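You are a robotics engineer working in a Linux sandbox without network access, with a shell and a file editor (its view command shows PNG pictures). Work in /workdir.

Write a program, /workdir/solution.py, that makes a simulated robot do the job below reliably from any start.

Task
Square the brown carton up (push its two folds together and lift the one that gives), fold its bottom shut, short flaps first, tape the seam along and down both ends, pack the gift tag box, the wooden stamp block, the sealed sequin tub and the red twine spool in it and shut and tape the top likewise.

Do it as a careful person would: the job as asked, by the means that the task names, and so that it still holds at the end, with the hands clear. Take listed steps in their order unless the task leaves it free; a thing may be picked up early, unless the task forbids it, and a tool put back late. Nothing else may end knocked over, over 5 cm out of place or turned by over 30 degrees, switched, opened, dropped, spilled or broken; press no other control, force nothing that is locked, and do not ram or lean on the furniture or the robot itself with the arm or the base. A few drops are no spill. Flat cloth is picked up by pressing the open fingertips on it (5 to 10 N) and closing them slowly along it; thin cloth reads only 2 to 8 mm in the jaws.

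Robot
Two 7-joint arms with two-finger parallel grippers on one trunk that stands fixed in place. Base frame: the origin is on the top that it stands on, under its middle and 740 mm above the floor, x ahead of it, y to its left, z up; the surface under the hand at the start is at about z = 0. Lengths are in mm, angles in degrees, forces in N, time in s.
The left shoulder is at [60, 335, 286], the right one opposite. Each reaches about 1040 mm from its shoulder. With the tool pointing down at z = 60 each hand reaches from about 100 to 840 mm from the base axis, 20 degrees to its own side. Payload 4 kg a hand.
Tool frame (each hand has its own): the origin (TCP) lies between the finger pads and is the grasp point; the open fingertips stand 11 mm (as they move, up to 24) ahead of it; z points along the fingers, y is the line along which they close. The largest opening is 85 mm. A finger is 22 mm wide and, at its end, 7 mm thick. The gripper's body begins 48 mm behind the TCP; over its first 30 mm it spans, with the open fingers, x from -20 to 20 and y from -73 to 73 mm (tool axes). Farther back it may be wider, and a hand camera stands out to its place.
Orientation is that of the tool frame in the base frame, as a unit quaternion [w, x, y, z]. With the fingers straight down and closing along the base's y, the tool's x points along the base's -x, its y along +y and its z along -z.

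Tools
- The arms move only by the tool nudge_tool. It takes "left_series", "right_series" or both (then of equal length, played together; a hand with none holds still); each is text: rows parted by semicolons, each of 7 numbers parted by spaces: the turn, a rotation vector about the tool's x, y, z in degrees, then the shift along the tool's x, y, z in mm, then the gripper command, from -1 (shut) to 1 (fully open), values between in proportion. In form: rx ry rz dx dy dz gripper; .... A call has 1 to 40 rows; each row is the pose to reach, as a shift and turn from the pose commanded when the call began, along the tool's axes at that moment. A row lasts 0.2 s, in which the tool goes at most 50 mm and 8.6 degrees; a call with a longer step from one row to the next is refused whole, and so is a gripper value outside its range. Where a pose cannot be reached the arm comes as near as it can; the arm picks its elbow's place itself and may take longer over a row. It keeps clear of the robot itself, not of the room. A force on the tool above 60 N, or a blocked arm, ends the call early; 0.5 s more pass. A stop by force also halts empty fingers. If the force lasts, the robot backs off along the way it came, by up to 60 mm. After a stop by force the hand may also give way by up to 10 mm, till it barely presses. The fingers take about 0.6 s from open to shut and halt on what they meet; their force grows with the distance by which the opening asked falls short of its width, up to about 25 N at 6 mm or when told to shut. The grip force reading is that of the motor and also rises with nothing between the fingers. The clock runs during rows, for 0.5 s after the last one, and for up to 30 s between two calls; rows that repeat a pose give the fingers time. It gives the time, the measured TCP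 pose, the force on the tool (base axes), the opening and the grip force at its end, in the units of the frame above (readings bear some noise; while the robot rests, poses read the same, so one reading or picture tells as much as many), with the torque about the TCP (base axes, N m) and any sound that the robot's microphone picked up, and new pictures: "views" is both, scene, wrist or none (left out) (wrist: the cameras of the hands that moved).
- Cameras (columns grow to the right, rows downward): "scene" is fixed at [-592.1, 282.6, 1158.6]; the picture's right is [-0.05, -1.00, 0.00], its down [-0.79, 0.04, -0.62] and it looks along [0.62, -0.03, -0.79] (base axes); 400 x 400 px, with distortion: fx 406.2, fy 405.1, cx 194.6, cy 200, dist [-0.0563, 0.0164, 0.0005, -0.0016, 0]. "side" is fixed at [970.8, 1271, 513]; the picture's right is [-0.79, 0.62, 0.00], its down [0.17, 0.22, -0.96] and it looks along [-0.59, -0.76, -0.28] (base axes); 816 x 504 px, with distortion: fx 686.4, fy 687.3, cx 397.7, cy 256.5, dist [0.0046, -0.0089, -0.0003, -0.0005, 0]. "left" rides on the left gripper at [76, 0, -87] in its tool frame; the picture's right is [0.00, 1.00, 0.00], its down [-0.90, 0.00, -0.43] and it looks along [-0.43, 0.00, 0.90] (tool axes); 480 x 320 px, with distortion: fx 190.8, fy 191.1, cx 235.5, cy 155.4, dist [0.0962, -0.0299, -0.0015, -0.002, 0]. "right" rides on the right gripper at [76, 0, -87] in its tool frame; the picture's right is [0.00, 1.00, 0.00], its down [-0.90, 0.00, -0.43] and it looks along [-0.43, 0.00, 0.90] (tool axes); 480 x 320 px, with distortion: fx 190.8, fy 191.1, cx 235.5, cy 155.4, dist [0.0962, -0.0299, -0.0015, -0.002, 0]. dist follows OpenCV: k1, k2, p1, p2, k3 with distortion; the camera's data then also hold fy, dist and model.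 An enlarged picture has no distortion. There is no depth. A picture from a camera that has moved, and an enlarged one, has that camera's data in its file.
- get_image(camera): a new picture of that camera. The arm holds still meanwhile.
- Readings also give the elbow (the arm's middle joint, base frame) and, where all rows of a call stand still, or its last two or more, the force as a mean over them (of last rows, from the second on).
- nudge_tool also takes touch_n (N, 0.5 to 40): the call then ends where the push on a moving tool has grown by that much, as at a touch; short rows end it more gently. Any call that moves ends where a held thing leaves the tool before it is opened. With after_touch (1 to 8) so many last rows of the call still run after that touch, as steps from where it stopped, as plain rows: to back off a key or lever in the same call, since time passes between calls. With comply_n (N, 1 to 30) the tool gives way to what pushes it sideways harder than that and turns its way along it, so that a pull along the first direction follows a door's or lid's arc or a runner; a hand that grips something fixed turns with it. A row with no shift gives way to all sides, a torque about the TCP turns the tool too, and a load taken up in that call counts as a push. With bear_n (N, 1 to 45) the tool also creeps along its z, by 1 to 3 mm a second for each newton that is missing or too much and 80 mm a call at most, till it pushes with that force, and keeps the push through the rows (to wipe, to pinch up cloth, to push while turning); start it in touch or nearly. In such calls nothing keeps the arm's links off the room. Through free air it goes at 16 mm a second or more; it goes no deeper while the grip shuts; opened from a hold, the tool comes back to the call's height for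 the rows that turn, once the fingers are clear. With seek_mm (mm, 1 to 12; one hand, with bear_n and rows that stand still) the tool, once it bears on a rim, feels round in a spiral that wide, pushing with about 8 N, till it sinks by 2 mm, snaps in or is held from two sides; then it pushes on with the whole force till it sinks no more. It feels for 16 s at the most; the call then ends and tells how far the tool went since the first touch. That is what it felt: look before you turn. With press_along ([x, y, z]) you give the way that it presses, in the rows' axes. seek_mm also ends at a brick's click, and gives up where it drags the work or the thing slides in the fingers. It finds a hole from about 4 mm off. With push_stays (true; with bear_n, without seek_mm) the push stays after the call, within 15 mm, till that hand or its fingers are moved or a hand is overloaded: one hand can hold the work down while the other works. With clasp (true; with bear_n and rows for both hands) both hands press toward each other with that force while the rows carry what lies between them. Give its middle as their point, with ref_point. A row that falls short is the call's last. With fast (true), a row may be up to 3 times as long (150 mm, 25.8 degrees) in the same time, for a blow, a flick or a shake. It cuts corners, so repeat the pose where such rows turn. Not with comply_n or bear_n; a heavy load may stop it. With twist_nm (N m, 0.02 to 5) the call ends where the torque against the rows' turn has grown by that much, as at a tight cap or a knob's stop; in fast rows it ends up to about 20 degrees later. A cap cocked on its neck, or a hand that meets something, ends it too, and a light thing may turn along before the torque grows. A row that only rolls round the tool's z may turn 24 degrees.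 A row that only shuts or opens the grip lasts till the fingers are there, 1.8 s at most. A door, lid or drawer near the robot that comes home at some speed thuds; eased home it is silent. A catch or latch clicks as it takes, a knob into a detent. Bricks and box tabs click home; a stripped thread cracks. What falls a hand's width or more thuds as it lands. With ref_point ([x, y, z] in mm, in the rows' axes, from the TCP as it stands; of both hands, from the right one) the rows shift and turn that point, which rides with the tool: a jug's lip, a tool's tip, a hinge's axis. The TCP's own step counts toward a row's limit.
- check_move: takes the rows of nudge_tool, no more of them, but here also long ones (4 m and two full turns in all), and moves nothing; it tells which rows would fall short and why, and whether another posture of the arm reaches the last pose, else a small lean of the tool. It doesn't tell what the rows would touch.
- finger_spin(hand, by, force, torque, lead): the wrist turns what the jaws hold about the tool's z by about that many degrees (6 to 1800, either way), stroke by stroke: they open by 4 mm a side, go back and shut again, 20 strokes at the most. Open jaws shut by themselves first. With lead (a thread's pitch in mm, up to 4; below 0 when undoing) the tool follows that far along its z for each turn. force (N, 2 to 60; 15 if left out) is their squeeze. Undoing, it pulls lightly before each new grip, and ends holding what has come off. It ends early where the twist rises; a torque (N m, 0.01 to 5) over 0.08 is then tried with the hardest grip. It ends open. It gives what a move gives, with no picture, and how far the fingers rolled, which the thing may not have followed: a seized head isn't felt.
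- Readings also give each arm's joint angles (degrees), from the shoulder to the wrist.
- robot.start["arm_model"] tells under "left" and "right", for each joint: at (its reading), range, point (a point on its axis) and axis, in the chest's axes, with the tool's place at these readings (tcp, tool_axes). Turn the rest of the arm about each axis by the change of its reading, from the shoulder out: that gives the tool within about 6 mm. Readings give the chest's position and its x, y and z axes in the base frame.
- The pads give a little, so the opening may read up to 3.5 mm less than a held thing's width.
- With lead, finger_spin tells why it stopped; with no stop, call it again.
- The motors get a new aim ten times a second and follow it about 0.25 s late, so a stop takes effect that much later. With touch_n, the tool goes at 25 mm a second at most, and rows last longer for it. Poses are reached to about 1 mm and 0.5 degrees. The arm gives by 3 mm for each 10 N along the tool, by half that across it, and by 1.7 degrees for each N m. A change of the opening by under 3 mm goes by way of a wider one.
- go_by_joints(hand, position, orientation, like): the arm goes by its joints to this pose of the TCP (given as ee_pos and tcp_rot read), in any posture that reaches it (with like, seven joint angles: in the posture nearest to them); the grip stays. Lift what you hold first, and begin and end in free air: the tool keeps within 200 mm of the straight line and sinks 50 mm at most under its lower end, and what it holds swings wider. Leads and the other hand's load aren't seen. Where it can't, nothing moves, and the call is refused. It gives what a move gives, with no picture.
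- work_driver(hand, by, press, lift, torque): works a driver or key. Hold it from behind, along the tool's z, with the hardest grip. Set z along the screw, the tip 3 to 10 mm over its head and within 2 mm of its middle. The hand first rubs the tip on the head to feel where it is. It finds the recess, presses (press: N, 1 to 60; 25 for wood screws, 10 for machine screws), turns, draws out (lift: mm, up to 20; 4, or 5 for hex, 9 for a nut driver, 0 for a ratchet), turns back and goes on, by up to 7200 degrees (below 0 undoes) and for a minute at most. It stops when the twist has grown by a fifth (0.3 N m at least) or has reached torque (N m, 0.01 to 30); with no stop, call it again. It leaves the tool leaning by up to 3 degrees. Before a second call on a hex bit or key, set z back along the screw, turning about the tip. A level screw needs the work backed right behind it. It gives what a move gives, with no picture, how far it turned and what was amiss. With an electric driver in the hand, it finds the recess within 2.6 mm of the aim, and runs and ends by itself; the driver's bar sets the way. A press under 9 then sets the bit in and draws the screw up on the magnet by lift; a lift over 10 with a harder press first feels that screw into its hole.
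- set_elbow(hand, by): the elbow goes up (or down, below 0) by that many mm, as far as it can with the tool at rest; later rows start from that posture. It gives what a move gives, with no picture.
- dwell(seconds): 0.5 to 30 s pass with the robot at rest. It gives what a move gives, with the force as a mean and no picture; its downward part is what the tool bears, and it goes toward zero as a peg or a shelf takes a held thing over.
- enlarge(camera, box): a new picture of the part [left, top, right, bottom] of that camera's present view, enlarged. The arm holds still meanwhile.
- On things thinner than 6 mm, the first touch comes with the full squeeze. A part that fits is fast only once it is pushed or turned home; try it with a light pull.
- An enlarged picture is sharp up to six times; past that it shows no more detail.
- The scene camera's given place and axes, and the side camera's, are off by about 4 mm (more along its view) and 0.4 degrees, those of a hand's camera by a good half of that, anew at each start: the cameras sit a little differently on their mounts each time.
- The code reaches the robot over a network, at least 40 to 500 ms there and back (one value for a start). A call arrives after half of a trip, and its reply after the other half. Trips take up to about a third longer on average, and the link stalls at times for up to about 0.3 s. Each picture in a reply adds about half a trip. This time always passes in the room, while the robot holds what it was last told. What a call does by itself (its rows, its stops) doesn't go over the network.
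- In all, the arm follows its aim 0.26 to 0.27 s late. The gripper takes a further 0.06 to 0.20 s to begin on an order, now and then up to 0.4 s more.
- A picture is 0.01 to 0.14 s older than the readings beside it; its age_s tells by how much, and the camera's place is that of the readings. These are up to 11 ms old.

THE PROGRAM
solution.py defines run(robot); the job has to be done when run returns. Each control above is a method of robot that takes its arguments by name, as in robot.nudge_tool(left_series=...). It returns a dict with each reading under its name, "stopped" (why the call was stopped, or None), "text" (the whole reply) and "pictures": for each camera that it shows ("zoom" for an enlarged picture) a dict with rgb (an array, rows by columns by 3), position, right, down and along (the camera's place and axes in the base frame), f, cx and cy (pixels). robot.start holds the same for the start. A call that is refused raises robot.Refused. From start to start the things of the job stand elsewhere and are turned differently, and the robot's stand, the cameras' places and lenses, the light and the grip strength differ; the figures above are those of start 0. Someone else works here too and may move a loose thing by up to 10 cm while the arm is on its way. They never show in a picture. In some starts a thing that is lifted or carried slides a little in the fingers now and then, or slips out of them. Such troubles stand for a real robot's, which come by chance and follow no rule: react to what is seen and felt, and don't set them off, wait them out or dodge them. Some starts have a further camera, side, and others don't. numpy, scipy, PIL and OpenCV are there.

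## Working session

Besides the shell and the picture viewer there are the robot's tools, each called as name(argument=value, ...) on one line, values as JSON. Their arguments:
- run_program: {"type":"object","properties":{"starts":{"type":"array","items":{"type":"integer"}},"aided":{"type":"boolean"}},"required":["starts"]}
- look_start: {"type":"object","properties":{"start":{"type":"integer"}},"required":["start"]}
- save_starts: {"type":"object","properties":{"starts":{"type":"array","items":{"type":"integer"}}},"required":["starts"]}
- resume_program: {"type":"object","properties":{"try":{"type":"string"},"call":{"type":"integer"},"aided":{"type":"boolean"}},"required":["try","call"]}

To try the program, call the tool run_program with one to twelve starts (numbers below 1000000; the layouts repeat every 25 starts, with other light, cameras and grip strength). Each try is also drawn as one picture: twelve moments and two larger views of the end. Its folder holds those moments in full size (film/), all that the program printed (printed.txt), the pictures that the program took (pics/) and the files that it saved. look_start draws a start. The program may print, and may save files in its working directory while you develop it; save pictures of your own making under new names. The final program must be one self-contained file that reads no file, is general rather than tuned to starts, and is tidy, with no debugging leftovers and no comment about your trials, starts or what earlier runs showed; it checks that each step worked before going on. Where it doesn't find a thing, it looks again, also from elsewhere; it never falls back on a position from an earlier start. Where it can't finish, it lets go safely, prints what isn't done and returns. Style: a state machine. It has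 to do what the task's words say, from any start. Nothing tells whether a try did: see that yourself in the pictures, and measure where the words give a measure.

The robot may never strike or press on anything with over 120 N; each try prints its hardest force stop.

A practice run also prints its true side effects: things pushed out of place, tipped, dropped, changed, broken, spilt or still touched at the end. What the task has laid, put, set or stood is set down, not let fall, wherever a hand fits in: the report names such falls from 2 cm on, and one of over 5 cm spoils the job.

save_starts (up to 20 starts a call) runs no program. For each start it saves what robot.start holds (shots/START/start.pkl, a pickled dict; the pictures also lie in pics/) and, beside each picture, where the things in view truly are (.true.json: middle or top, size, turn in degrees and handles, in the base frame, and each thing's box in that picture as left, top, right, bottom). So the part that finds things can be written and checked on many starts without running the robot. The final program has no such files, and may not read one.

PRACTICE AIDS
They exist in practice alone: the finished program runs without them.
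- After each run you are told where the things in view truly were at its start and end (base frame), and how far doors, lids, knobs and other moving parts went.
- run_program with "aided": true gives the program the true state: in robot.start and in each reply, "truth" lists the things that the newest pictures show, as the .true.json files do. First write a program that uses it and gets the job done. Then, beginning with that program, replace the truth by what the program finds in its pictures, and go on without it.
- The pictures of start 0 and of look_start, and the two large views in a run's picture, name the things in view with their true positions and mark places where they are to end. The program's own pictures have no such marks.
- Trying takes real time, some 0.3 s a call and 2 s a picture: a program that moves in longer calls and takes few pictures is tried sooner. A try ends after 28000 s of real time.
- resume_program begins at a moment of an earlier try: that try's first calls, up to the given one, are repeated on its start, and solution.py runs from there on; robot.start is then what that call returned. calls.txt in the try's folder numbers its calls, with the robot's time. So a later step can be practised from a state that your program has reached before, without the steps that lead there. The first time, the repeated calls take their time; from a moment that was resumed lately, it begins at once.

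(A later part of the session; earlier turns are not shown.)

```bash
cd /workdir; cat src/a_geom.py src/b_arm.py
```

```text
"""Squares a flat carton up, shuts and tapes its bottom, packs four things in it and shuts and tapes its top.

The job is a state machine (class Job). Each state looks first, acts, checks what came of it and names the
next state. Lengths are in mm, angles in degrees, forces in N; places are in the robot's base frame.
"""
import itertools
import math
import re

import cv2
import numpy as np
from scipy.spatial.transform import Rotation


class Trouble(Exception):
    """A step did not go as it should."""


class Dropped(Trouble):
    """The thing that a hand carried has left it."""


# ---------------------------------------------------------------------------------------------- geometry

UP = np.array([0.0, 0.0, 1.0])
norm = np.linalg.norm


def vec(*values):
    return np.array(values, float)


def unit(v):
    return np.asarray(v, float) / norm(v)


def sin(degrees):
    return math.sin(math.radians(degrees))


def cos(degrees):
    return math.cos(math.radians(degrees))


def wrap(degrees, period=360):
    return (degrees + period / 2) % period - period / 2


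def heading(degrees):
    return vec(cos(degrees), sin(degrees), 0)


def bearing(v):
    return math.degrees(math.atan2(v[1], v[0]))


def rot(axis, degrees):
    return Rotation.from_rotvec(unit(axis) * degrees, degrees=True).as_matrix()


def turn_between(a, b):
    """The rotation vector, in a's axes, that takes orientation a to b."""
    return Rotation.from_matrix(a.T @ b).as_rotvec(degrees=True)


def axes(z, x):
    """The orientation with this z axis whose x axis is nearest to x."""
    z = unit(z)
    x = unit(x - z * (x @ z))
    return np.column_stack([x, np.cross(z, x), z])


def leaning(toward, angle, camera=None):
    """Fingers down, the hand leaning toward a level direction, its camera on that side or on the one given."""
    return axes(-UP * cos(angle) - toward * sin(angle), toward if camera is None else camera)


def step_count(a, b, mm, deg):
    return max(1, math.ceil(max(norm(b[0] - a[0]) / mm, norm(turn_between(a[1], b[1])) / deg)))


def steps(a, b, count):
    """So many even steps from pose a, which is left out, to pose b."""
    turn = turn_between(a[1], b[1])
    return [(a[0] + (b[0] - a[0]) * t, a[1] @ Rotation.from_rotvec(turn * t, degrees=True).as_matrix())
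            for t in np.arange(1, count + 1) / count]


def sweep(first, last, step=6):
    return np.linspace(first, last, int(abs(last - first) / step) + 2)


def shifted(pose, by):
    return (pose[0] + by, *pose[1:])


class Spot:
    """A place on the bench with a heading; x points along the heading and y to its left."""

    def __init__(self, centre, yaw):
        self.centre = vec(centre[0], centre[1], 0)
        self.yaw = float(yaw)
        self.x, self.y = heading(yaw), heading(yaw + 90)
        self.axes = np.column_stack([self.x, self.y, UP])

    def at(self, x=0.0, y=0.0, z=0.0):
        return self.centre + self.x * x + self.y * y + UP * z

    def place(self, points):
        return self.centre + np.asarray(points, float) @ self.axes.T

    def local(self, points):
        return (points - self.centre) @ self.axes

    def moved(self, x=0.0, y=0.0, turn=0.0):
        return Spot(self.at(x, y), self.yaw + turn)

    def near(self, other, mm, deg=360):
        return norm(self.centre - other.centre) <= mm and abs(wrap(self.yaw - other.yaw)) <= deg

    def block(self, xs, ys, zs, name):
        middle = self.at(np.mean(xs), np.mean(ys), np.mean(zs))
        return Block(middle, vec(np.ptp(xs), np.ptp(ys), np.ptp(zs)) / 2, self.axes, name)


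class Block:
    def __init__(self, centre, half, orientation, name):
        self.centre, self.half, self.orientation, self.name = centre, half, orientation, name

    def distance(self, points):
        beyond = np.abs((points - self.centre) @ self.orientation) - self.half
        return norm(np.maximum(beyond, 0), axis=-1) + np.minimum(beyond.max(-1), 0)


class Rod:
    def __init__(self, a, b, radius, name):
        self.a, self.span, self.radius, self.name = vec(*a), vec(*b) - a, radius, name

    def distance(self, points):
        offset = points - self.a
        along = np.clip(offset @ self.span / (self.span @ self.span), 0, 1)
        return norm(offset - along[..., None] * self.span, axis=-1) - self.radius


class Balls:
    def __init__(self, centres, radii, name):
        self.centres, self.radii, self.name = centres, radii, name

    def distance(self, points):
        square = (points ** 2).sum(-1)[..., None] - 2 * points @ self.centres.T + (self.centres ** 2).sum(-1)
        return (np.sqrt(np.maximum(square, 0)) - self.radii).min(-1)


def outline(xs, ys, z=0.0, step=12):
    """Points along the sides of a level rectangle."""
    corners = vec([xs[0], ys[0], z], [xs[1], ys[0], z], [xs[1], ys[1], z], [xs[0], ys[1], z])
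    return np.concatenate([np.linspace(a, b, int(norm(b - a) / step) + 1, endpoint=False)
                           for a, b in zip(corners, np.roll(corners, -1, 0))])


# ---------------------------------------------------------------------------------------------- the robot's shape

# Balls that wrap an arm: from joint, to joint, share of the way, axis of the offset, offset, radius.
ARM_BALLS = [(1, 3, 0, 1, 32, 52), (1, 3, 0, 1, -32, 52), (1, 3, .2, 1, 22, 46), (1, 3, .2, 1, -22, 46),
             (1, 3, .38, 1, 0, 50), (1, 3, .52, 1, 0, 46), (1, 3, .66, 1, 0, 50), (1, 3, .82, 3, 20, 44),
             (1, 3, .82, 3, -20, 44), (1, 3, 1, 3, 30, 50), (1, 3, 1, 3, -30, 50), (3, 5, .25, 3, 18, 42),
             (3, 5, .25, 3, -18, 42), (3, 5, .45, 3, 0, 42), (3, 5, .62, 3, 0, 40), (3, 5, .8, 5, 0, 50),
             (3, 5, 1, 5, 27, 42), (3, 5, 1, 5, -27, 42), (5, 6, .35, 5, 0, 52), (5, 6, .7, 5, 0, 40)]
ARM_MIX = np.array([np.eye(7)[a] * (1 - t) + np.eye(7)[b] * t for a, b, t, _, _, _ in ARM_BALLS])
ARM_SIDE = np.array([np.eye(7)[axis] * offset for _, _, _, axis, offset, _ in ARM_BALLS])
ARM_RADII = vec(*[ball[5] for ball in ARM_BALLS])
# Balls that wrap a hand without its fingers: x, y, z in the tool frame, radius.
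HAND_BALLS = vec([0, 0, -140, 42], [0, 0, -100, 40], [0, 0, -70, 24], [76, 0, -92, 24], [45, 0, -110, 18],
                 [-42, 0, -100, 22], [58, 30, -160, 22], [58, -30, -160, 22])
HAND_CAMERA = vec(76, 0, -87)
OPEN, SHUT = 85.0, 0.0
GIVE = vec(.65, .65, .3)                # how far a hand that points down gives, in mm for each N
TRUNK = [Rod([-12, 0, 110], [-159, 0, 729], 24, 'mast'), Rod([-159, 0, 760], [-120, 0, 870], 75, 'head'),
         Block(vec(-15, 0, 105), vec(92, 28, 20), np.eye(3), 'bracket'), Rod([0, 0, 0], [0, 0, 50], 48, 'foot')]


def tip_reach(opening):
    """How far the fingertips stand ahead of the TCP."""
    return 24 - 13 * (opening / OPEN) ** 2


def hand_balls(opening):
    half, tip = opening / 2, tip_reach(opening)
    finger = [(half + 4, tip - 9, 9), (half + 6, tip - 28, 12), (half * .7 + 20, tip - 55, 20), (half * .4 + 28, -80, 22)]
    return np.r_[HAND_BALLS, [[0, side * y, z, radius] for side in (1, -1) for y, z, radius in finger]]


def fingertips_at(point, orientation, opening=SHUT, normal=None):
    """The pose with the middle of the fingertips at point, or with their edge on the plane through it."""
    position = point - orientation[:, 2] * tip_reach(opening)
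    if normal is not None:
        across = np.abs(normal @ orientation)
        position = position + normal * (across[0] * 11 + across[1] * (opening / 2 + 7))
    return position, orientation, opening


class Chain:
    """The kinematics of one arm. Its methods take a batch of postures."""

    def __init__(self, start, name):
        model, chest = start['arm_model'][name], vec(*start['chest position'])
        self.zero, self.limits = vec(*model['at']), vec(*model['range'])
        self.points, self.tcp = vec(*model['point']) + chest, vec(*model['tcp']) + chest
        self.axes = np.array([unit(axis) for axis in model['axis']])
        self.tool = Rotation.from_matrix(vec(*model['tool_axes']).T).as_matrix()
        self.cross = np.array([np.cross(np.eye(3), axis) for axis in self.axes])
        self.base = self.points[0] * [1, 1, 0]
        self.pedestal = Rod(self.base, self.base + UP * 230, 52, 'pedestal')

    def forward(self, q):
        """The tool's position and orientation, and the joints' points and axes."""
        angle = np.radians(np.atleast_2d(q) - self.zero)[..., None, None]
        turns = np.eye(3) + np.sin(angle) * self.cross + (1 - np.cos(angle)) * (self.cross @ self.cross)
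        count = len(turns)
        turn, shift = np.broadcast_to(np.eye(3), (count, 3, 3)), np.zeros((count, 3))
        points, joint_axes = np.empty((count, 7, 3)), np.empty((count, 7, 3))
        for i in range(7):
            points[:, i], joint_axes[:, i] = turn @ self.points[i] + shift, turn @ self.axes[i]
            turn = turn @ turns[:, i]
            shift = points[:, i] - turn @ self.points[i]
        return turn @ self.tcp + shift, turn @ self.tool, points, joint_axes

    def follow(self, pose, q, rounds):
        """The postures that reach the pose with the least change, as rows do, and whether each got there."""
        q = np.atleast_2d(q).copy()
        for _ in range(rounds):
            position, orientation, points, joint_axes = self.forward(q)
            turn = Rotation.from_matrix(pose[1] @ orientation.transpose(0, 2, 1)).as_rotvec()
            error = np.c_[(pose[0] - position) / 300, turn]
            there = np.abs(error).max(1) < 3e-3
            if there.all():
                break
            rates = np.concatenate([np.cross(joint_axes, position[:, None] - points) / 300, joint_axes], 2)
            weights = np.linalg.solve(rates.transpose(0, 2, 1) @ rates + 1e-3 * np.eye(6), error[..., None])
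            change = np.degrees(rates @ weights)[..., 0]
            q += change * 30 / np.maximum(np.abs(change).max(1, keepdims=True), 30)
        return q, there

    def slack(self, q):
        return np.minimum(q - self.limits[:, 0], self.limits[:, 1] - q).min(-1)

    def postures(self, pose):
        """A spread of postures that reach the pose."""
        def mirrored(q, i):
            other = q.copy()
            other[:, i:i + 3] = q[:, i:i + 3] * [1, -1, 1] + [180, 0, 180]
            return other

        seeds = np.random.default_rng(0).uniform(*self.limits.T, (48, 7)) * .8
        q, there = self.follow(pose, seeds, 22)
        q = q[there]
        q = np.where(q[:, 3:4] < 0, mirrored(q, 2), q)
        q = np.r_[q, mirrored(q, 0)]
        q = wrap(np.r_[q, mirrored(q, 4)])
        q = q[self.slack(q) > 2]
        return self.follow(pose, q, 4)[0] if len(q) else q

    def balls(self, q, tool):
        position, orientation, points, joint_axes = self.forward(q)
        hand = tool[:, :3] @ orientation.transpose(0, 2, 1) + position[:, None]
        return np.concatenate([ARM_MIX @ points + ARM_SIDE @ joint_axes, hand], 1), np.r_[ARM_RADII, tool[:, 3]]

    def gaps(self, q, tool, obstacles):
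        """For each obstacle, and last for the arm itself, the gap to each ball in each posture."""
        centres, radii = self.balls(q, tool)
        gaps = [obstacle.distance(centres) - radii + 1e3 * (np.arange(len(radii)) < 2) for obstacle in obstacles]
        own = np.full(centres.shape[:2], 1e3)
        own[:, 15:] = self.pedestal.distance(centres[:, 15:]) - radii[15:]
        to_upper_arm = (norm(centres[:, 18:, None] - centres[:, None, :7], axis=-1) - radii[:7]).min(-1)
        own[:, 18:] = np.minimum(own[:, 18:], to_upper_arm - radii[18:])
        return np.array(gaps + [own])

    def clearance(self, q, tool, obstacles):
        return self.gaps(q, tool, obstacles).min((0, 2))


def joint_path(first, last, free, limits, rng):
    """Postures joined by free straight moves that lead from first to last, or None."""
    def free_share(a, b):
        count = int(np.abs(b - a).max() / 3) + 1
        shares = np.arange(1, count + 1) / count
        good = free(a + (b - a) * shares[:, None])
        return 1.0 if good.all() else max(0.0, shares[good.argmin()] - 2 / count)

    def grow(tree, toward, most):
        nearest = int(norm(np.array([node for node, _ in tree]) - toward, axis=1).argmin())
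        node = tree[nearest][0]
        toward = node + (toward - node) * min(1, most / max(norm(toward - node), 1e-9))
        share = free_share(node, toward)
        if share > 0:
            tree.append((node + (toward - node) * share, nearest))
        return share

    def back_to_root(tree):
        index, nodes = len(tree) - 1, []
        while index >= 0:
            node, index = tree[index]
            nodes.append(node)
        return nodes

    def shortened(path):
        for _ in range(60):
            i, j = sorted(rng.choice(len(path) - 1, 2, replace=False))
            a, b = (path[k] + (path[k + 1] - path[k]) * rng.uniform() for k in (i, j))
            if rng.uniform() < .5:
                if free_share(a, b) == 1:
                    path = path[:i + 1] + [a, b] + path[j + 1:]
            else:
                middle = path[j] / 2 + (path[j - 1] + path[j + 1]) / 4
                if free_share(path[j - 1], middle) == 1 and free_share(middle, path[j + 1]) == 1:
                    path[j] = middle
        kept = [0]
        while kept[-1] < len(path) - 1:
            i = kept[-1]
            kept.append(next(j for j in range(len(path) - 1, i, -1) if j == i + 1 or free_share(path[i], path[j]) == 1))
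        return [path[i] for i in kept]

    if free_share(first, last) == 1:
        return [first, last]
    trees = [(first, -1)], [(last, -1)]
    for attempt in range(400):
        near_line = np.clip(first + (last - first) * rng.uniform() + rng.normal(0, 30, 7), *limits.T)
        sample = rng.uniform(*limits.T) if attempt % 8 < 2 else near_line
        one, other = trees[attempt % 2], trees[1 - attempt % 2]
        if grow(one, sample, 60) > 0 and grow(other, one[-1][0], 1e3) == 1:
            return shortened(back_to_root(trees[0])[::-1] + back_to_root(trees[1])[1:])
    return None
```

```bash
cd /workdir; cat src/c_rig.py src/d_things.py
```

```text
# ---------------------------------------------------------------------------------------------- moving the arms

class Hand:
    """One arm and its gripper: what was last read, what was last asked for and what it carries."""

    def __init__(self, name, start):
        self.name, self.chain = name, Chain(start, name)
        self.load, self.weight = None, 0.0
        self.read(start)
        self.pose, self.opening = self.measured, min(self.width, OPEN)

    def read(self, reply):
        w, x, y, z = reply[self.name + '_tcp_rot']
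        self.measured = vec(*reply[self.name + '_ee_pos']), Rotation.from_quat([x, y, z, w]).as_matrix()
        self.force = vec(*reply[self.name + '_contact_force']) + UP * self.weight
        self.width = reply[self.name + '_width']
        self.q = vec(*reply[self.name + '_joint angles'])

    def shape(self, opening=None):
        balls = hand_balls(self.width if opening is None else opening)
        return balls if self.load is None else np.r_[balls, self.load]

    def usual(self, q):
        """Which postures lie on the one side of the wrist or shoulder that this arm works on."""
        return q[:, 5] > -5 if self.name == 'left' else (q[:, 1] < 0) & (q[:, 2] < 0)


class Rig:
    """Both arms, moved by absolute poses. A pose is (position, orientation) or (position, orientation, opening)."""

    def __init__(self, robot):
        self.robot = robot
        self.left, self.right = Hand('left', robot.start), Hand('right', robot.start)
        self.scenery = {}
        self.heard = []
        self.rng = np.random.default_rng(0)

    def call(self, control, **arguments):
        try:
            reply = getattr(self.robot, control)(**arguments)
        except self.robot.Refused as refusal:
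            raise Trouble(f'{control} was refused: {refusal}') from None
        if 'left_ee_pos' in reply:
            self.left.read(reply)
            self.right.read(reply)
        for sounds in re.findall(r'heard: (.*)', reply['text']):
            self.heard += re.findall(r'[a-z]+', sounds)
        return reply

    def wait(self, seconds):
        self.call('dwell', seconds=seconds)

    def picture(self, camera, box=None):
        if box is None:
            return self.call('get_image', camera=camera)['pictures'][camera]
        return self.call('enlarge', camera=camera, box=[int(side) for side in box])['pictures']['zoom']

    def move(self, paths, mm=45, deg=8, **options):
        """Takes each hand through its poses, in step and along straight lines. Tells whether a touch ended it."""
        while True:
            rows = self.rows(paths, mm, deg)
            total = len(next(iter(rows.values())))
            done, touched = self.play({hand: series[:40] for hand, series in rows.items()}, options)
            if touched or done == total:
                return touched
            paths = {hand: series[done:] for hand, series in rows.items()}

    def go(self, hand, *poses, **options):
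        return self.move({hand: poses}, **options)

    def grip(self, hand, opening):
        self.go(hand, (*hand.pose, opening), (*hand.pose, opening))

    @staticmethod
    def rows(paths, mm, deg):
        rows = {hand: [(*hand.pose, hand.opening)] for hand in paths}
        for poses in zip(*paths.values()):
            count = max(step_count(rows[hand][-1], pose, mm + 1e-6, deg + 1e-6) for hand, pose in zip(paths, poses))
            for series, pose in zip(rows.values(), poses):
                opening = pose[2] if len(pose) > 2 else series[-1][2]
                series += [(*step, opening) for step in steps(series[-1], pose, count)]
        return {hand: series[1:] for hand, series in rows.items()}

    def play(self, rows, options):
        """One call of the arms. Gives the number of rows that are done and whether a touch ended it."""
        def text(hand, row):
            position, orientation = hand.pose
            numbers = *turn_between(orientation, row[1]), *(row[0] - position) @ orientation, row[2] / OPEN * 2 - 1
            return ' '.join(f'{number:.3f}' for number in numbers)

        series = {hand.name + '_series': ';'.join(text(hand, row) for row in rows[hand]) for hand in rows}
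        reply = self.call('nudge_tool', **series, **options)
        stop, done = reply['stopped'] or '', len(next(iter(rows.values())))
        stop_row = re.search(r'stopped in row (\d+)', stop)
        if stop_row:
            done = min(done, int(stop_row[1]))
        short = any(float(mm) > 6 or float(deg) > 4
                    for mm, deg in re.findall(r'short by ([\d.]+) mm and ([\d.]+) deg', reply['text']))
        for hand in rows:
            *pose, hand.opening = rows[hand][done - 1]
            hand.pose = hand.measured if stop or short or norm(hand.force) < 2 else tuple(pose)
            if 'bear_n' in options and not stop:
                hand.pose = shifted(hand.measured, -GIVE * hand.force)
        if stop and 'as much as was asked' not in stop:
            self.left.pose, self.right.pose = self.left.measured, self.right.measured
        if 'held thing left' in stop:
            if any(hand.load is not None and hand.name + ' hand' in stop for hand in rows):
                raise Dropped('it slipped out of the fingers')
        elif stop and 'as much as was asked' not in stop:
            raise Trouble(stop.split(';')[0])
        if short:
            raise Trouble('a pose is out of reach')
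        return done, 'as much as was asked' in stop

    def obstacles(self, hand, ignoring=()):
        other = self.right if hand is self.left else self.left
        centres, radii = other.chain.balls(other.q, other.shape())
        solids = [*TRUNK, other.chain.pedestal, Balls(centres[0], radii, 'other arm'), *sum(self.scenery.values(), [])]
        return [solid for solid in solids if solid.name not in ignoring]

    def rate(self, hand, poses, ignoring=(), shape=None):
        """Postures at the first pose, best first, each with the room that it keeps while it follows the rest."""
        chain, obstacles = hand.chain, self.obstacles(hand, ('bench', *ignoring))
        if shape is None:
            shape = hand.shape(max((pose[2] for pose in poses if len(pose) > 2), default=None))
        track = [poses[0]] + [step for a, b in zip(poses, poses[1:]) for step in steps(a, b, step_count(a, b, 45, 15))]
        spread = chain.postures(poses[0])
        nearest, there = chain.follow(poses[0], hand.q, 20)
        first = q = np.r_[spread[hand.usual(spread)], nearest[there]]
        room = np.full(len(q), 50.0)
        for pose in track:
            if not len(q):
                break
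            q, there = chain.follow(pose, q, 5)
            room = np.minimum.reduce([room, chain.clearance(q, shape, obstacles), chain.slack(q) * 4])
            alive = there & (room > -30)
            q, first, room = q[alive], first[alive], room[alive]
        order = np.argsort(.08 * norm(first - hand.q, axis=1) - room)
        return [(first[i], room[i]) for i in order]

    def best(self, hand, choices, enough=20, **options):
        """The first list of poses that leaves enough room, else the one that leaves most; with its number."""
        found = -math.inf, None, None
        for number, poses in enumerate(choices):
            room = max((room for _, room in self.rate(hand, poses, **options)), default=-math.inf)
            if room > found[0]:
                found = room, poses, number
            if room >= enough:
                break
        if found[1] is None:
            raise Trouble(f'the {hand.name} hand cannot get there')
        return found[1:]

    def travel(self, hand, poses, **options):
        """Takes the hand round all obstacles to the first pose, in a posture that suits the poses after it."""
        chain, obstacles, tried = hand.chain, self.obstacles(hand), []
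        opening = poses[0][2] if len(poses[0]) > 2 else hand.opening
        shape = np.r_[hand.shape(), hand_balls(opening)[len(HAND_BALLS):]]
        for goal, room in self.rate(hand, poses, **options):
            if room < -12 or any(np.abs(goal - other).max() < 40 for other in tried) or len(tried) > 5:
                continue
            tried.append(goal)
            margin = min(22, chain.clearance(np.array([hand.q, goal]), shape, obstacles).min() - 1)

            def free(q):
                return (chain.clearance(q, shape, obstacles) > margin) & (chain.forward(q)[0][:, 2] < 680)

            path = joint_path(hand.q, goal, free, chain.limits * .97, self.rng)
            if path:
                return self.trace(hand, path, (*poses[0][:2], opening),
                                  lambda q: chain.clearance(q, shape, obstacles)[0] > margin - 6)
        raise Trouble(f'no free way for the {hand.name} arm')

    def trace(self, hand, path, goal, safe):
        """Follows a path of postures by rows, and sets the elbow right wherever the rows would let it stray."""
        chain = hand.chain
        postures = np.concatenate([np.linspace(a, b, int(np.abs(b - a).max()) + 2)[1:] for a, b in zip(path, path[1:])])
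        poses = [(*pose, goal[2]) for pose in zip(*chain.forward(postures)[:2])][:-1] + [goal]
        marks, last = [], hand.pose
        for i, pose in enumerate(poses):
            if i + 1 == len(poses) or step_count(last, poses[i + 1], 46, 8) > 1 or i - ([0] + marks)[-1] > 12:
                marks.append(i)
                last = pose
        while marks:
            q, count = hand.q, 0
            for i in marks:
                q, there = chain.follow(poses[i], q, 6)
                stray = np.abs(q - postures[i]).max()
                if count and (not there[0] or stray > 30 or stray > 5 and (chain.slack(q)[0] < 4 or not safe(q))):
                    break
                count += 1
            self.go(hand, *[poses[i] for i in marks[:count]], mm=49, deg=8.5)
            i, marks = marks[count - 1], marks[count:]
            if np.abs(hand.q - postures[i]).max() > 6:
                x, y, z, w = Rotation.from_matrix(poses[i][1]).as_quat().tolist()
                self.call('go_by_joints', hand=hand.name, position=poses[i][0].tolist(), orientation=[w, x, y, z],
                          like=postures[i].tolist())
                hand.pose = hand.measured


# ---------------------------------------------------------------------------------------------- the things
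# Bench, leaflet and carton share one convention: x runs along the bench toward the left arm, y toward its front.

BENCH = (-1280, 0), (-775, 0)           # from the left end of its front edge
TRAY = (-100, 100), (-140, 140)
TRAY_RIM, TRAY_FLOOR = 10, 4
FLAT = (-260, 110), (-125.5, 125.5)     # from the middle of the wall that stays on the bench
LONG_WALL, SHORT_WALL, FLAP = 220, 150, 75
HALF_LENGTH, HALF_WIDTH = 112, 77       # from the carton's middle to the hinges of its flaps
SHORT_HINGE, LONG_HINGE, LID = 48, 52, 54   # heights over the middle of the walls
OPEN_END = 126
# For each way that the carton stands: the height of its walls' middle, and how far it reaches in y and z.
STANCES = {'tube': (78, (-OPEN_END, OPEN_END), 158), 'bottom up': (OPEN_END, (-79, 79), 2 * OPEN_END),
           'on its side': (78, (-LID, OPEN_END), 158), 'upright': (LID + 1, (-79, 79), LID + OPEN_END)}
FLOOR = 9

# The tape gun's frame: the origin is on the handle, x points to the nose and z up as it lies.
GUN_HEIGHT = 29
GUN_BALLS = vec([-40, 0, 0, 20], [-10, 0, 0, 20], [133, 27, 0, 60], [190, -10, 0, 35], [235, -28, 0, 32])
ROLLER, ROLLER_RADIUS = vec(238, -33, 0), 11
HANDLE = 21
GUN_GRIP = vec(30, 0, 2), leaning(vec(-1, 0, 0), 50, camera=vec(1, 0, 0))
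GUN_IN_HAND = np.c_[(GUN_BALLS[:, :3] - GUN_GRIP[0]) @ GUN_GRIP[1], GUN_BALLS[:, 3]]
GUN_WEIGHT = 4.3


class Item:
    """A thing to pack, and where it goes: its place along the carton, what it stands on, how the hand leans."""

    def __init__(self, name, size, colour, round_, place, support, lean, hold):
        self.name, self.size, self.colour, self.round = name, size, colour, round_
        self.place, self.support, self.lean, self.hold = place, support, lean, hold


ITEMS = [Item('gift tag box', (110, 54, 32), 'teal', False, 50, 0, -15, 26),
         Item('wooden stamp block', (52, 52, 24), 'wood', False, 58, 32, -15, 25),
         Item('sealed sequin tub', (44, 44, 50), 'pink', True, -82, 0, 21, 38),
         Item('red twine spool', (45, 45, 60), 'red', True, -32, 0, 10, 44)]


def room_solids(bench):
    (end, _), (back, _) = BENCH
    return [bench.block((end, 1000), (back, 0), (-200, 0), 'bench'),
            bench.block((end - 500, 1000), (back - 500, back), (-800, 2000), 'wall'),
            bench.block((end - 500, end + 5), (back, 2000), (-800, 2000), 'wall'),
            bench.block((end, 50), (back, back + 250), (730, 1100), 'shelf')]


def leaflet_solids(leaflet):
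    foot, top = leaflet.at(y=96), leaflet.at(y=-92, z=265)
    board = Block((foot + top) / 2, vec(210, 4, norm(top - foot) / 2), axes(top - foot, leaflet.x), 'leaflet')
    return [board, leaflet.block((-200, 200), (-96, 16), (0, 120), 'leaflet')]


def carton_solids(carton, stance):
    _, ys, top = STANCES[stance]
    return [carton.block((-HALF_LENGTH - 3, HALF_LENGTH + 3), ys, (0, top), 'carton')]


def item_solids(item, spot):
    length, width, height = item.size
    return [spot.block((-length / 2, length / 2), (-width / 2, width / 2), (0, TRAY_FLOOR + height), item.name)]


def gun_solids(gun):
    return [Balls(gun.place(GUN_BALLS[:, :3]) + UP * GUN_HEIGHT, GUN_BALLS[:, 3], 'gun')]
```

```bash
cd /workdir; cat src/f_moves.py
```

```text
# ---------------------------------------------------------------------------------------------- poses for each step

def view_from(target, height, side):
    """The pose from which the hand's camera looks down on target, past the open fingers, from that side."""
    orientation = leaning(heading(side), 0)
    camera = target + UP * height + heading(side) * height * .2
    return camera - orientation @ HAND_CAMERA, orientation, OPEN


def fold_poses(flat, opened, tipped, bite=0.0):
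    """Both hands at the two folds of a carton that is opened by that angle and tipped up on its middle crease."""
    crease = flat.at(-LONG_WALL / 2, z=2)
    left = crease + LONG_WALL * (flat.x * cos(tipped) + UP * sin(tipped))
    right = crease + SHORT_WALL * (-flat.x * cos(opened - tipped) + UP * sin(opened - tipped))
    poses = []
    for fold, out, lean in ((left, flat.x, np.interp(opened, [45, 120], [0, 30])), (right, -flat.x, tipped * .4)):
        orientation = leaning(out, lean, camera=flat.x)
        across = out * cos(lean) - UP * sin(lean)
        overlap = np.interp(fold[2], [2, 12, 110], [-22 * sin(lean), 0, 8])
        poses.append(fingertips_at(fold + across * 11 - out * bite + orientation[:, 2] * overlap, orientation, 42))
    return poses


def clasp_poses(carton, height, spin, gap=0.0):
    """Both hands' fingertips on the middles of the end walls, each hand spun about its own axis."""
    return [fingertips_at(carton.at(side * (HALF_LENGTH + 1 + gap), z=height),
                          leaning(carton.x * side, 35) @ rot(UP, -side * spin), normal=carton.x * side)
            for side in (1, -1)]


def on_flap(hinge, inward, angle, radius):
    """A point on the outside of a flap that is folded in by that angle, and the flap's normal."""
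    normal = UP * sin(angle) - inward * cos(angle)
    return hinge + radius * (inward * sin(angle) + UP * cos(angle)) + 2 * normal, normal


def flap_pose(hinge, inward, angle, radius, orientation):
    point, normal = on_flap(hinge, inward, angle, radius)
    return fingertips_at(point, orientation, normal=normal)


def short_flap_poses(carton, middle, side, spin, last):
    """One hand folding the short flap at its own end past level, as it springs back."""
    hinge, out = carton.at(side * HALF_LENGTH, 0, middle + SHORT_HINGE), carton.x * side
    orientation = leaning(out, 30) @ rot(UP, spin)
    return [flap_pose(hinge, -out, angle, 52, orientation) for angle in sweep(-22, last)]


def astride_pose(carton, middle, height):
    """The left hand's open fingertips over the ends of both short flaps, leaving room for the back flap."""
    return fingertips_at(carton.at(0, 33, middle + SHORT_HINGE + height), leaning(-carton.y, 8, camera=carton.y), OPEN)


def long_flap_poses(carton, middle, side, x, orientation, first, last):
    """One hand folding the front (side 1) or the back (side -1) long flap."""
    hinge = carton.at(x, side * HALF_WIDTH, middle + LONG_HINGE)
    return [flap_pose(hinge, -side * carton.y, angle, 54, orientation) for angle in sweep(first, last)]


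def edge_poses(carton, middle, x, orientation):
    """The ends of the shut fingers on the back flap's edge, drawing it in. Their weight keeps the carton in place."""
    hinge = carton.at(x, -HALF_WIDTH, middle + LONG_HINGE)
    return [fingertips_at(hinge + FLAP * (carton.y * sin(angle) + UP * cos(angle)), orientation)
            for angle in sweep(0, 42, 4)]


def seam_pose(carton, height, opening):
    """The right hand's fingertips either side of the seam, near the end that the tape gun comes to last."""
    return fingertips_at(carton.at(65, 0, height + 5.5), leaning(heading(carton.yaw - 145), 30), opening)


def aside_pose(carton, height):
    """The right hand's fingertips on the back flap, out of the tape gun's way."""
    return fingertips_at(carton.at(20, -52, height), leaning(-carton.y, 35), normal=UP)


def gun_grip_pose(gun):
    return gun.place(GUN_GRIP[0]) + UP * GUN_HEIGHT, gun.axes @ GUN_GRIP[1]


def roller_pose(carton, x, z, lean):
    """The hand's pose with the gun's roller there over the seam and its handle leaning forward by that angle."""
    gun = axes(carton.y, -UP * cos(lean) - carton.x * sin(lean))
    return carton.at(x, 0, z) + gun @ (GUN_GRIP[0] - ROLLER), gun @ GUN_GRIP[1]


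def stroke_poses(carton, lid):
    """The whole stroke of the tape gun in outline."""
    wall, top = HALF_LENGTH + ROLLER_RADIUS, lid + ROLLER_RADIUS
    return [roller_pose(carton, *point) for point in (
        (-wall - 30, lid, -30), (-wall, lid - 48, -30), (-wall, top, -24), (-80, top, -12), (0, top, 0),
        (50, top, 10), (wall - 10, top, 42), (wall, lid - 5, 48), (wall, lid - 65, 48), (wall, lid - 65, 28),
        (wall + 40, lid - 40, 35))]


FOLD_PAST = 140
BITE = 7
SHORT_FLAP_PAST = {'bottom up': 138, 'upright': 117}
SPIN = 140


def choose_station(bench, leaflet, left_base):
    """Where the carton is worked on, and where it lies to be opened: in reach of both arms, clear of the leaflet."""
    station = Spot(left_base, bench.yaw).moved(141, -218)
    solids = [*leaflet_solids(leaflet), *TRUNK, Rod(left_base, left_base + UP * 230, 50, 'pedestal')]
    edge = outline(*FLAT, z=5)

    def room(flat):
        return min(solid.distance(flat.place(edge)).min() for solid in solids)

    flats = [station.moved(x, y, turn) for x in (0, 20) for y in range(0, 56, 4) for turn in (0, 4, -4, 8, -8)]
    return station, max(flats, key=lambda flat: min(room(flat), 16) - .02 * norm(flat.centre - station.centre)
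                        - .3 * abs(flat.yaw - station.yaw))


def choose_parking(tray, station, bench, leaflet, left_base):
    """The nearest place for the tray that leaves the station free."""
    solids = [station.block((-300, 165), (-135, 175), (0, 100), 'work'), *leaflet_solids(leaflet),
              Rod(left_base, left_base + UP * 230, 60, 'pedestal')]
    rim = tray.place(outline(*TRAY, z=5))
    shifts = sorted((bench.x * x + bench.y * y for x in range(0, 320, 15) for y in range(-390, 60, 15)), key=norm)
    for shift in shifts:
        overhang = bench.local(rim + shift)[:, :2].max()
        if min(solid.distance(rim + shift).min() for solid in solids) > 0 and overhang < max(10, bench.local(rim)[:, 1].max() + 1):
            return Spot(tray.centre + shift, tray.yaw)
    raise Trouble('there is no room to work in')
```

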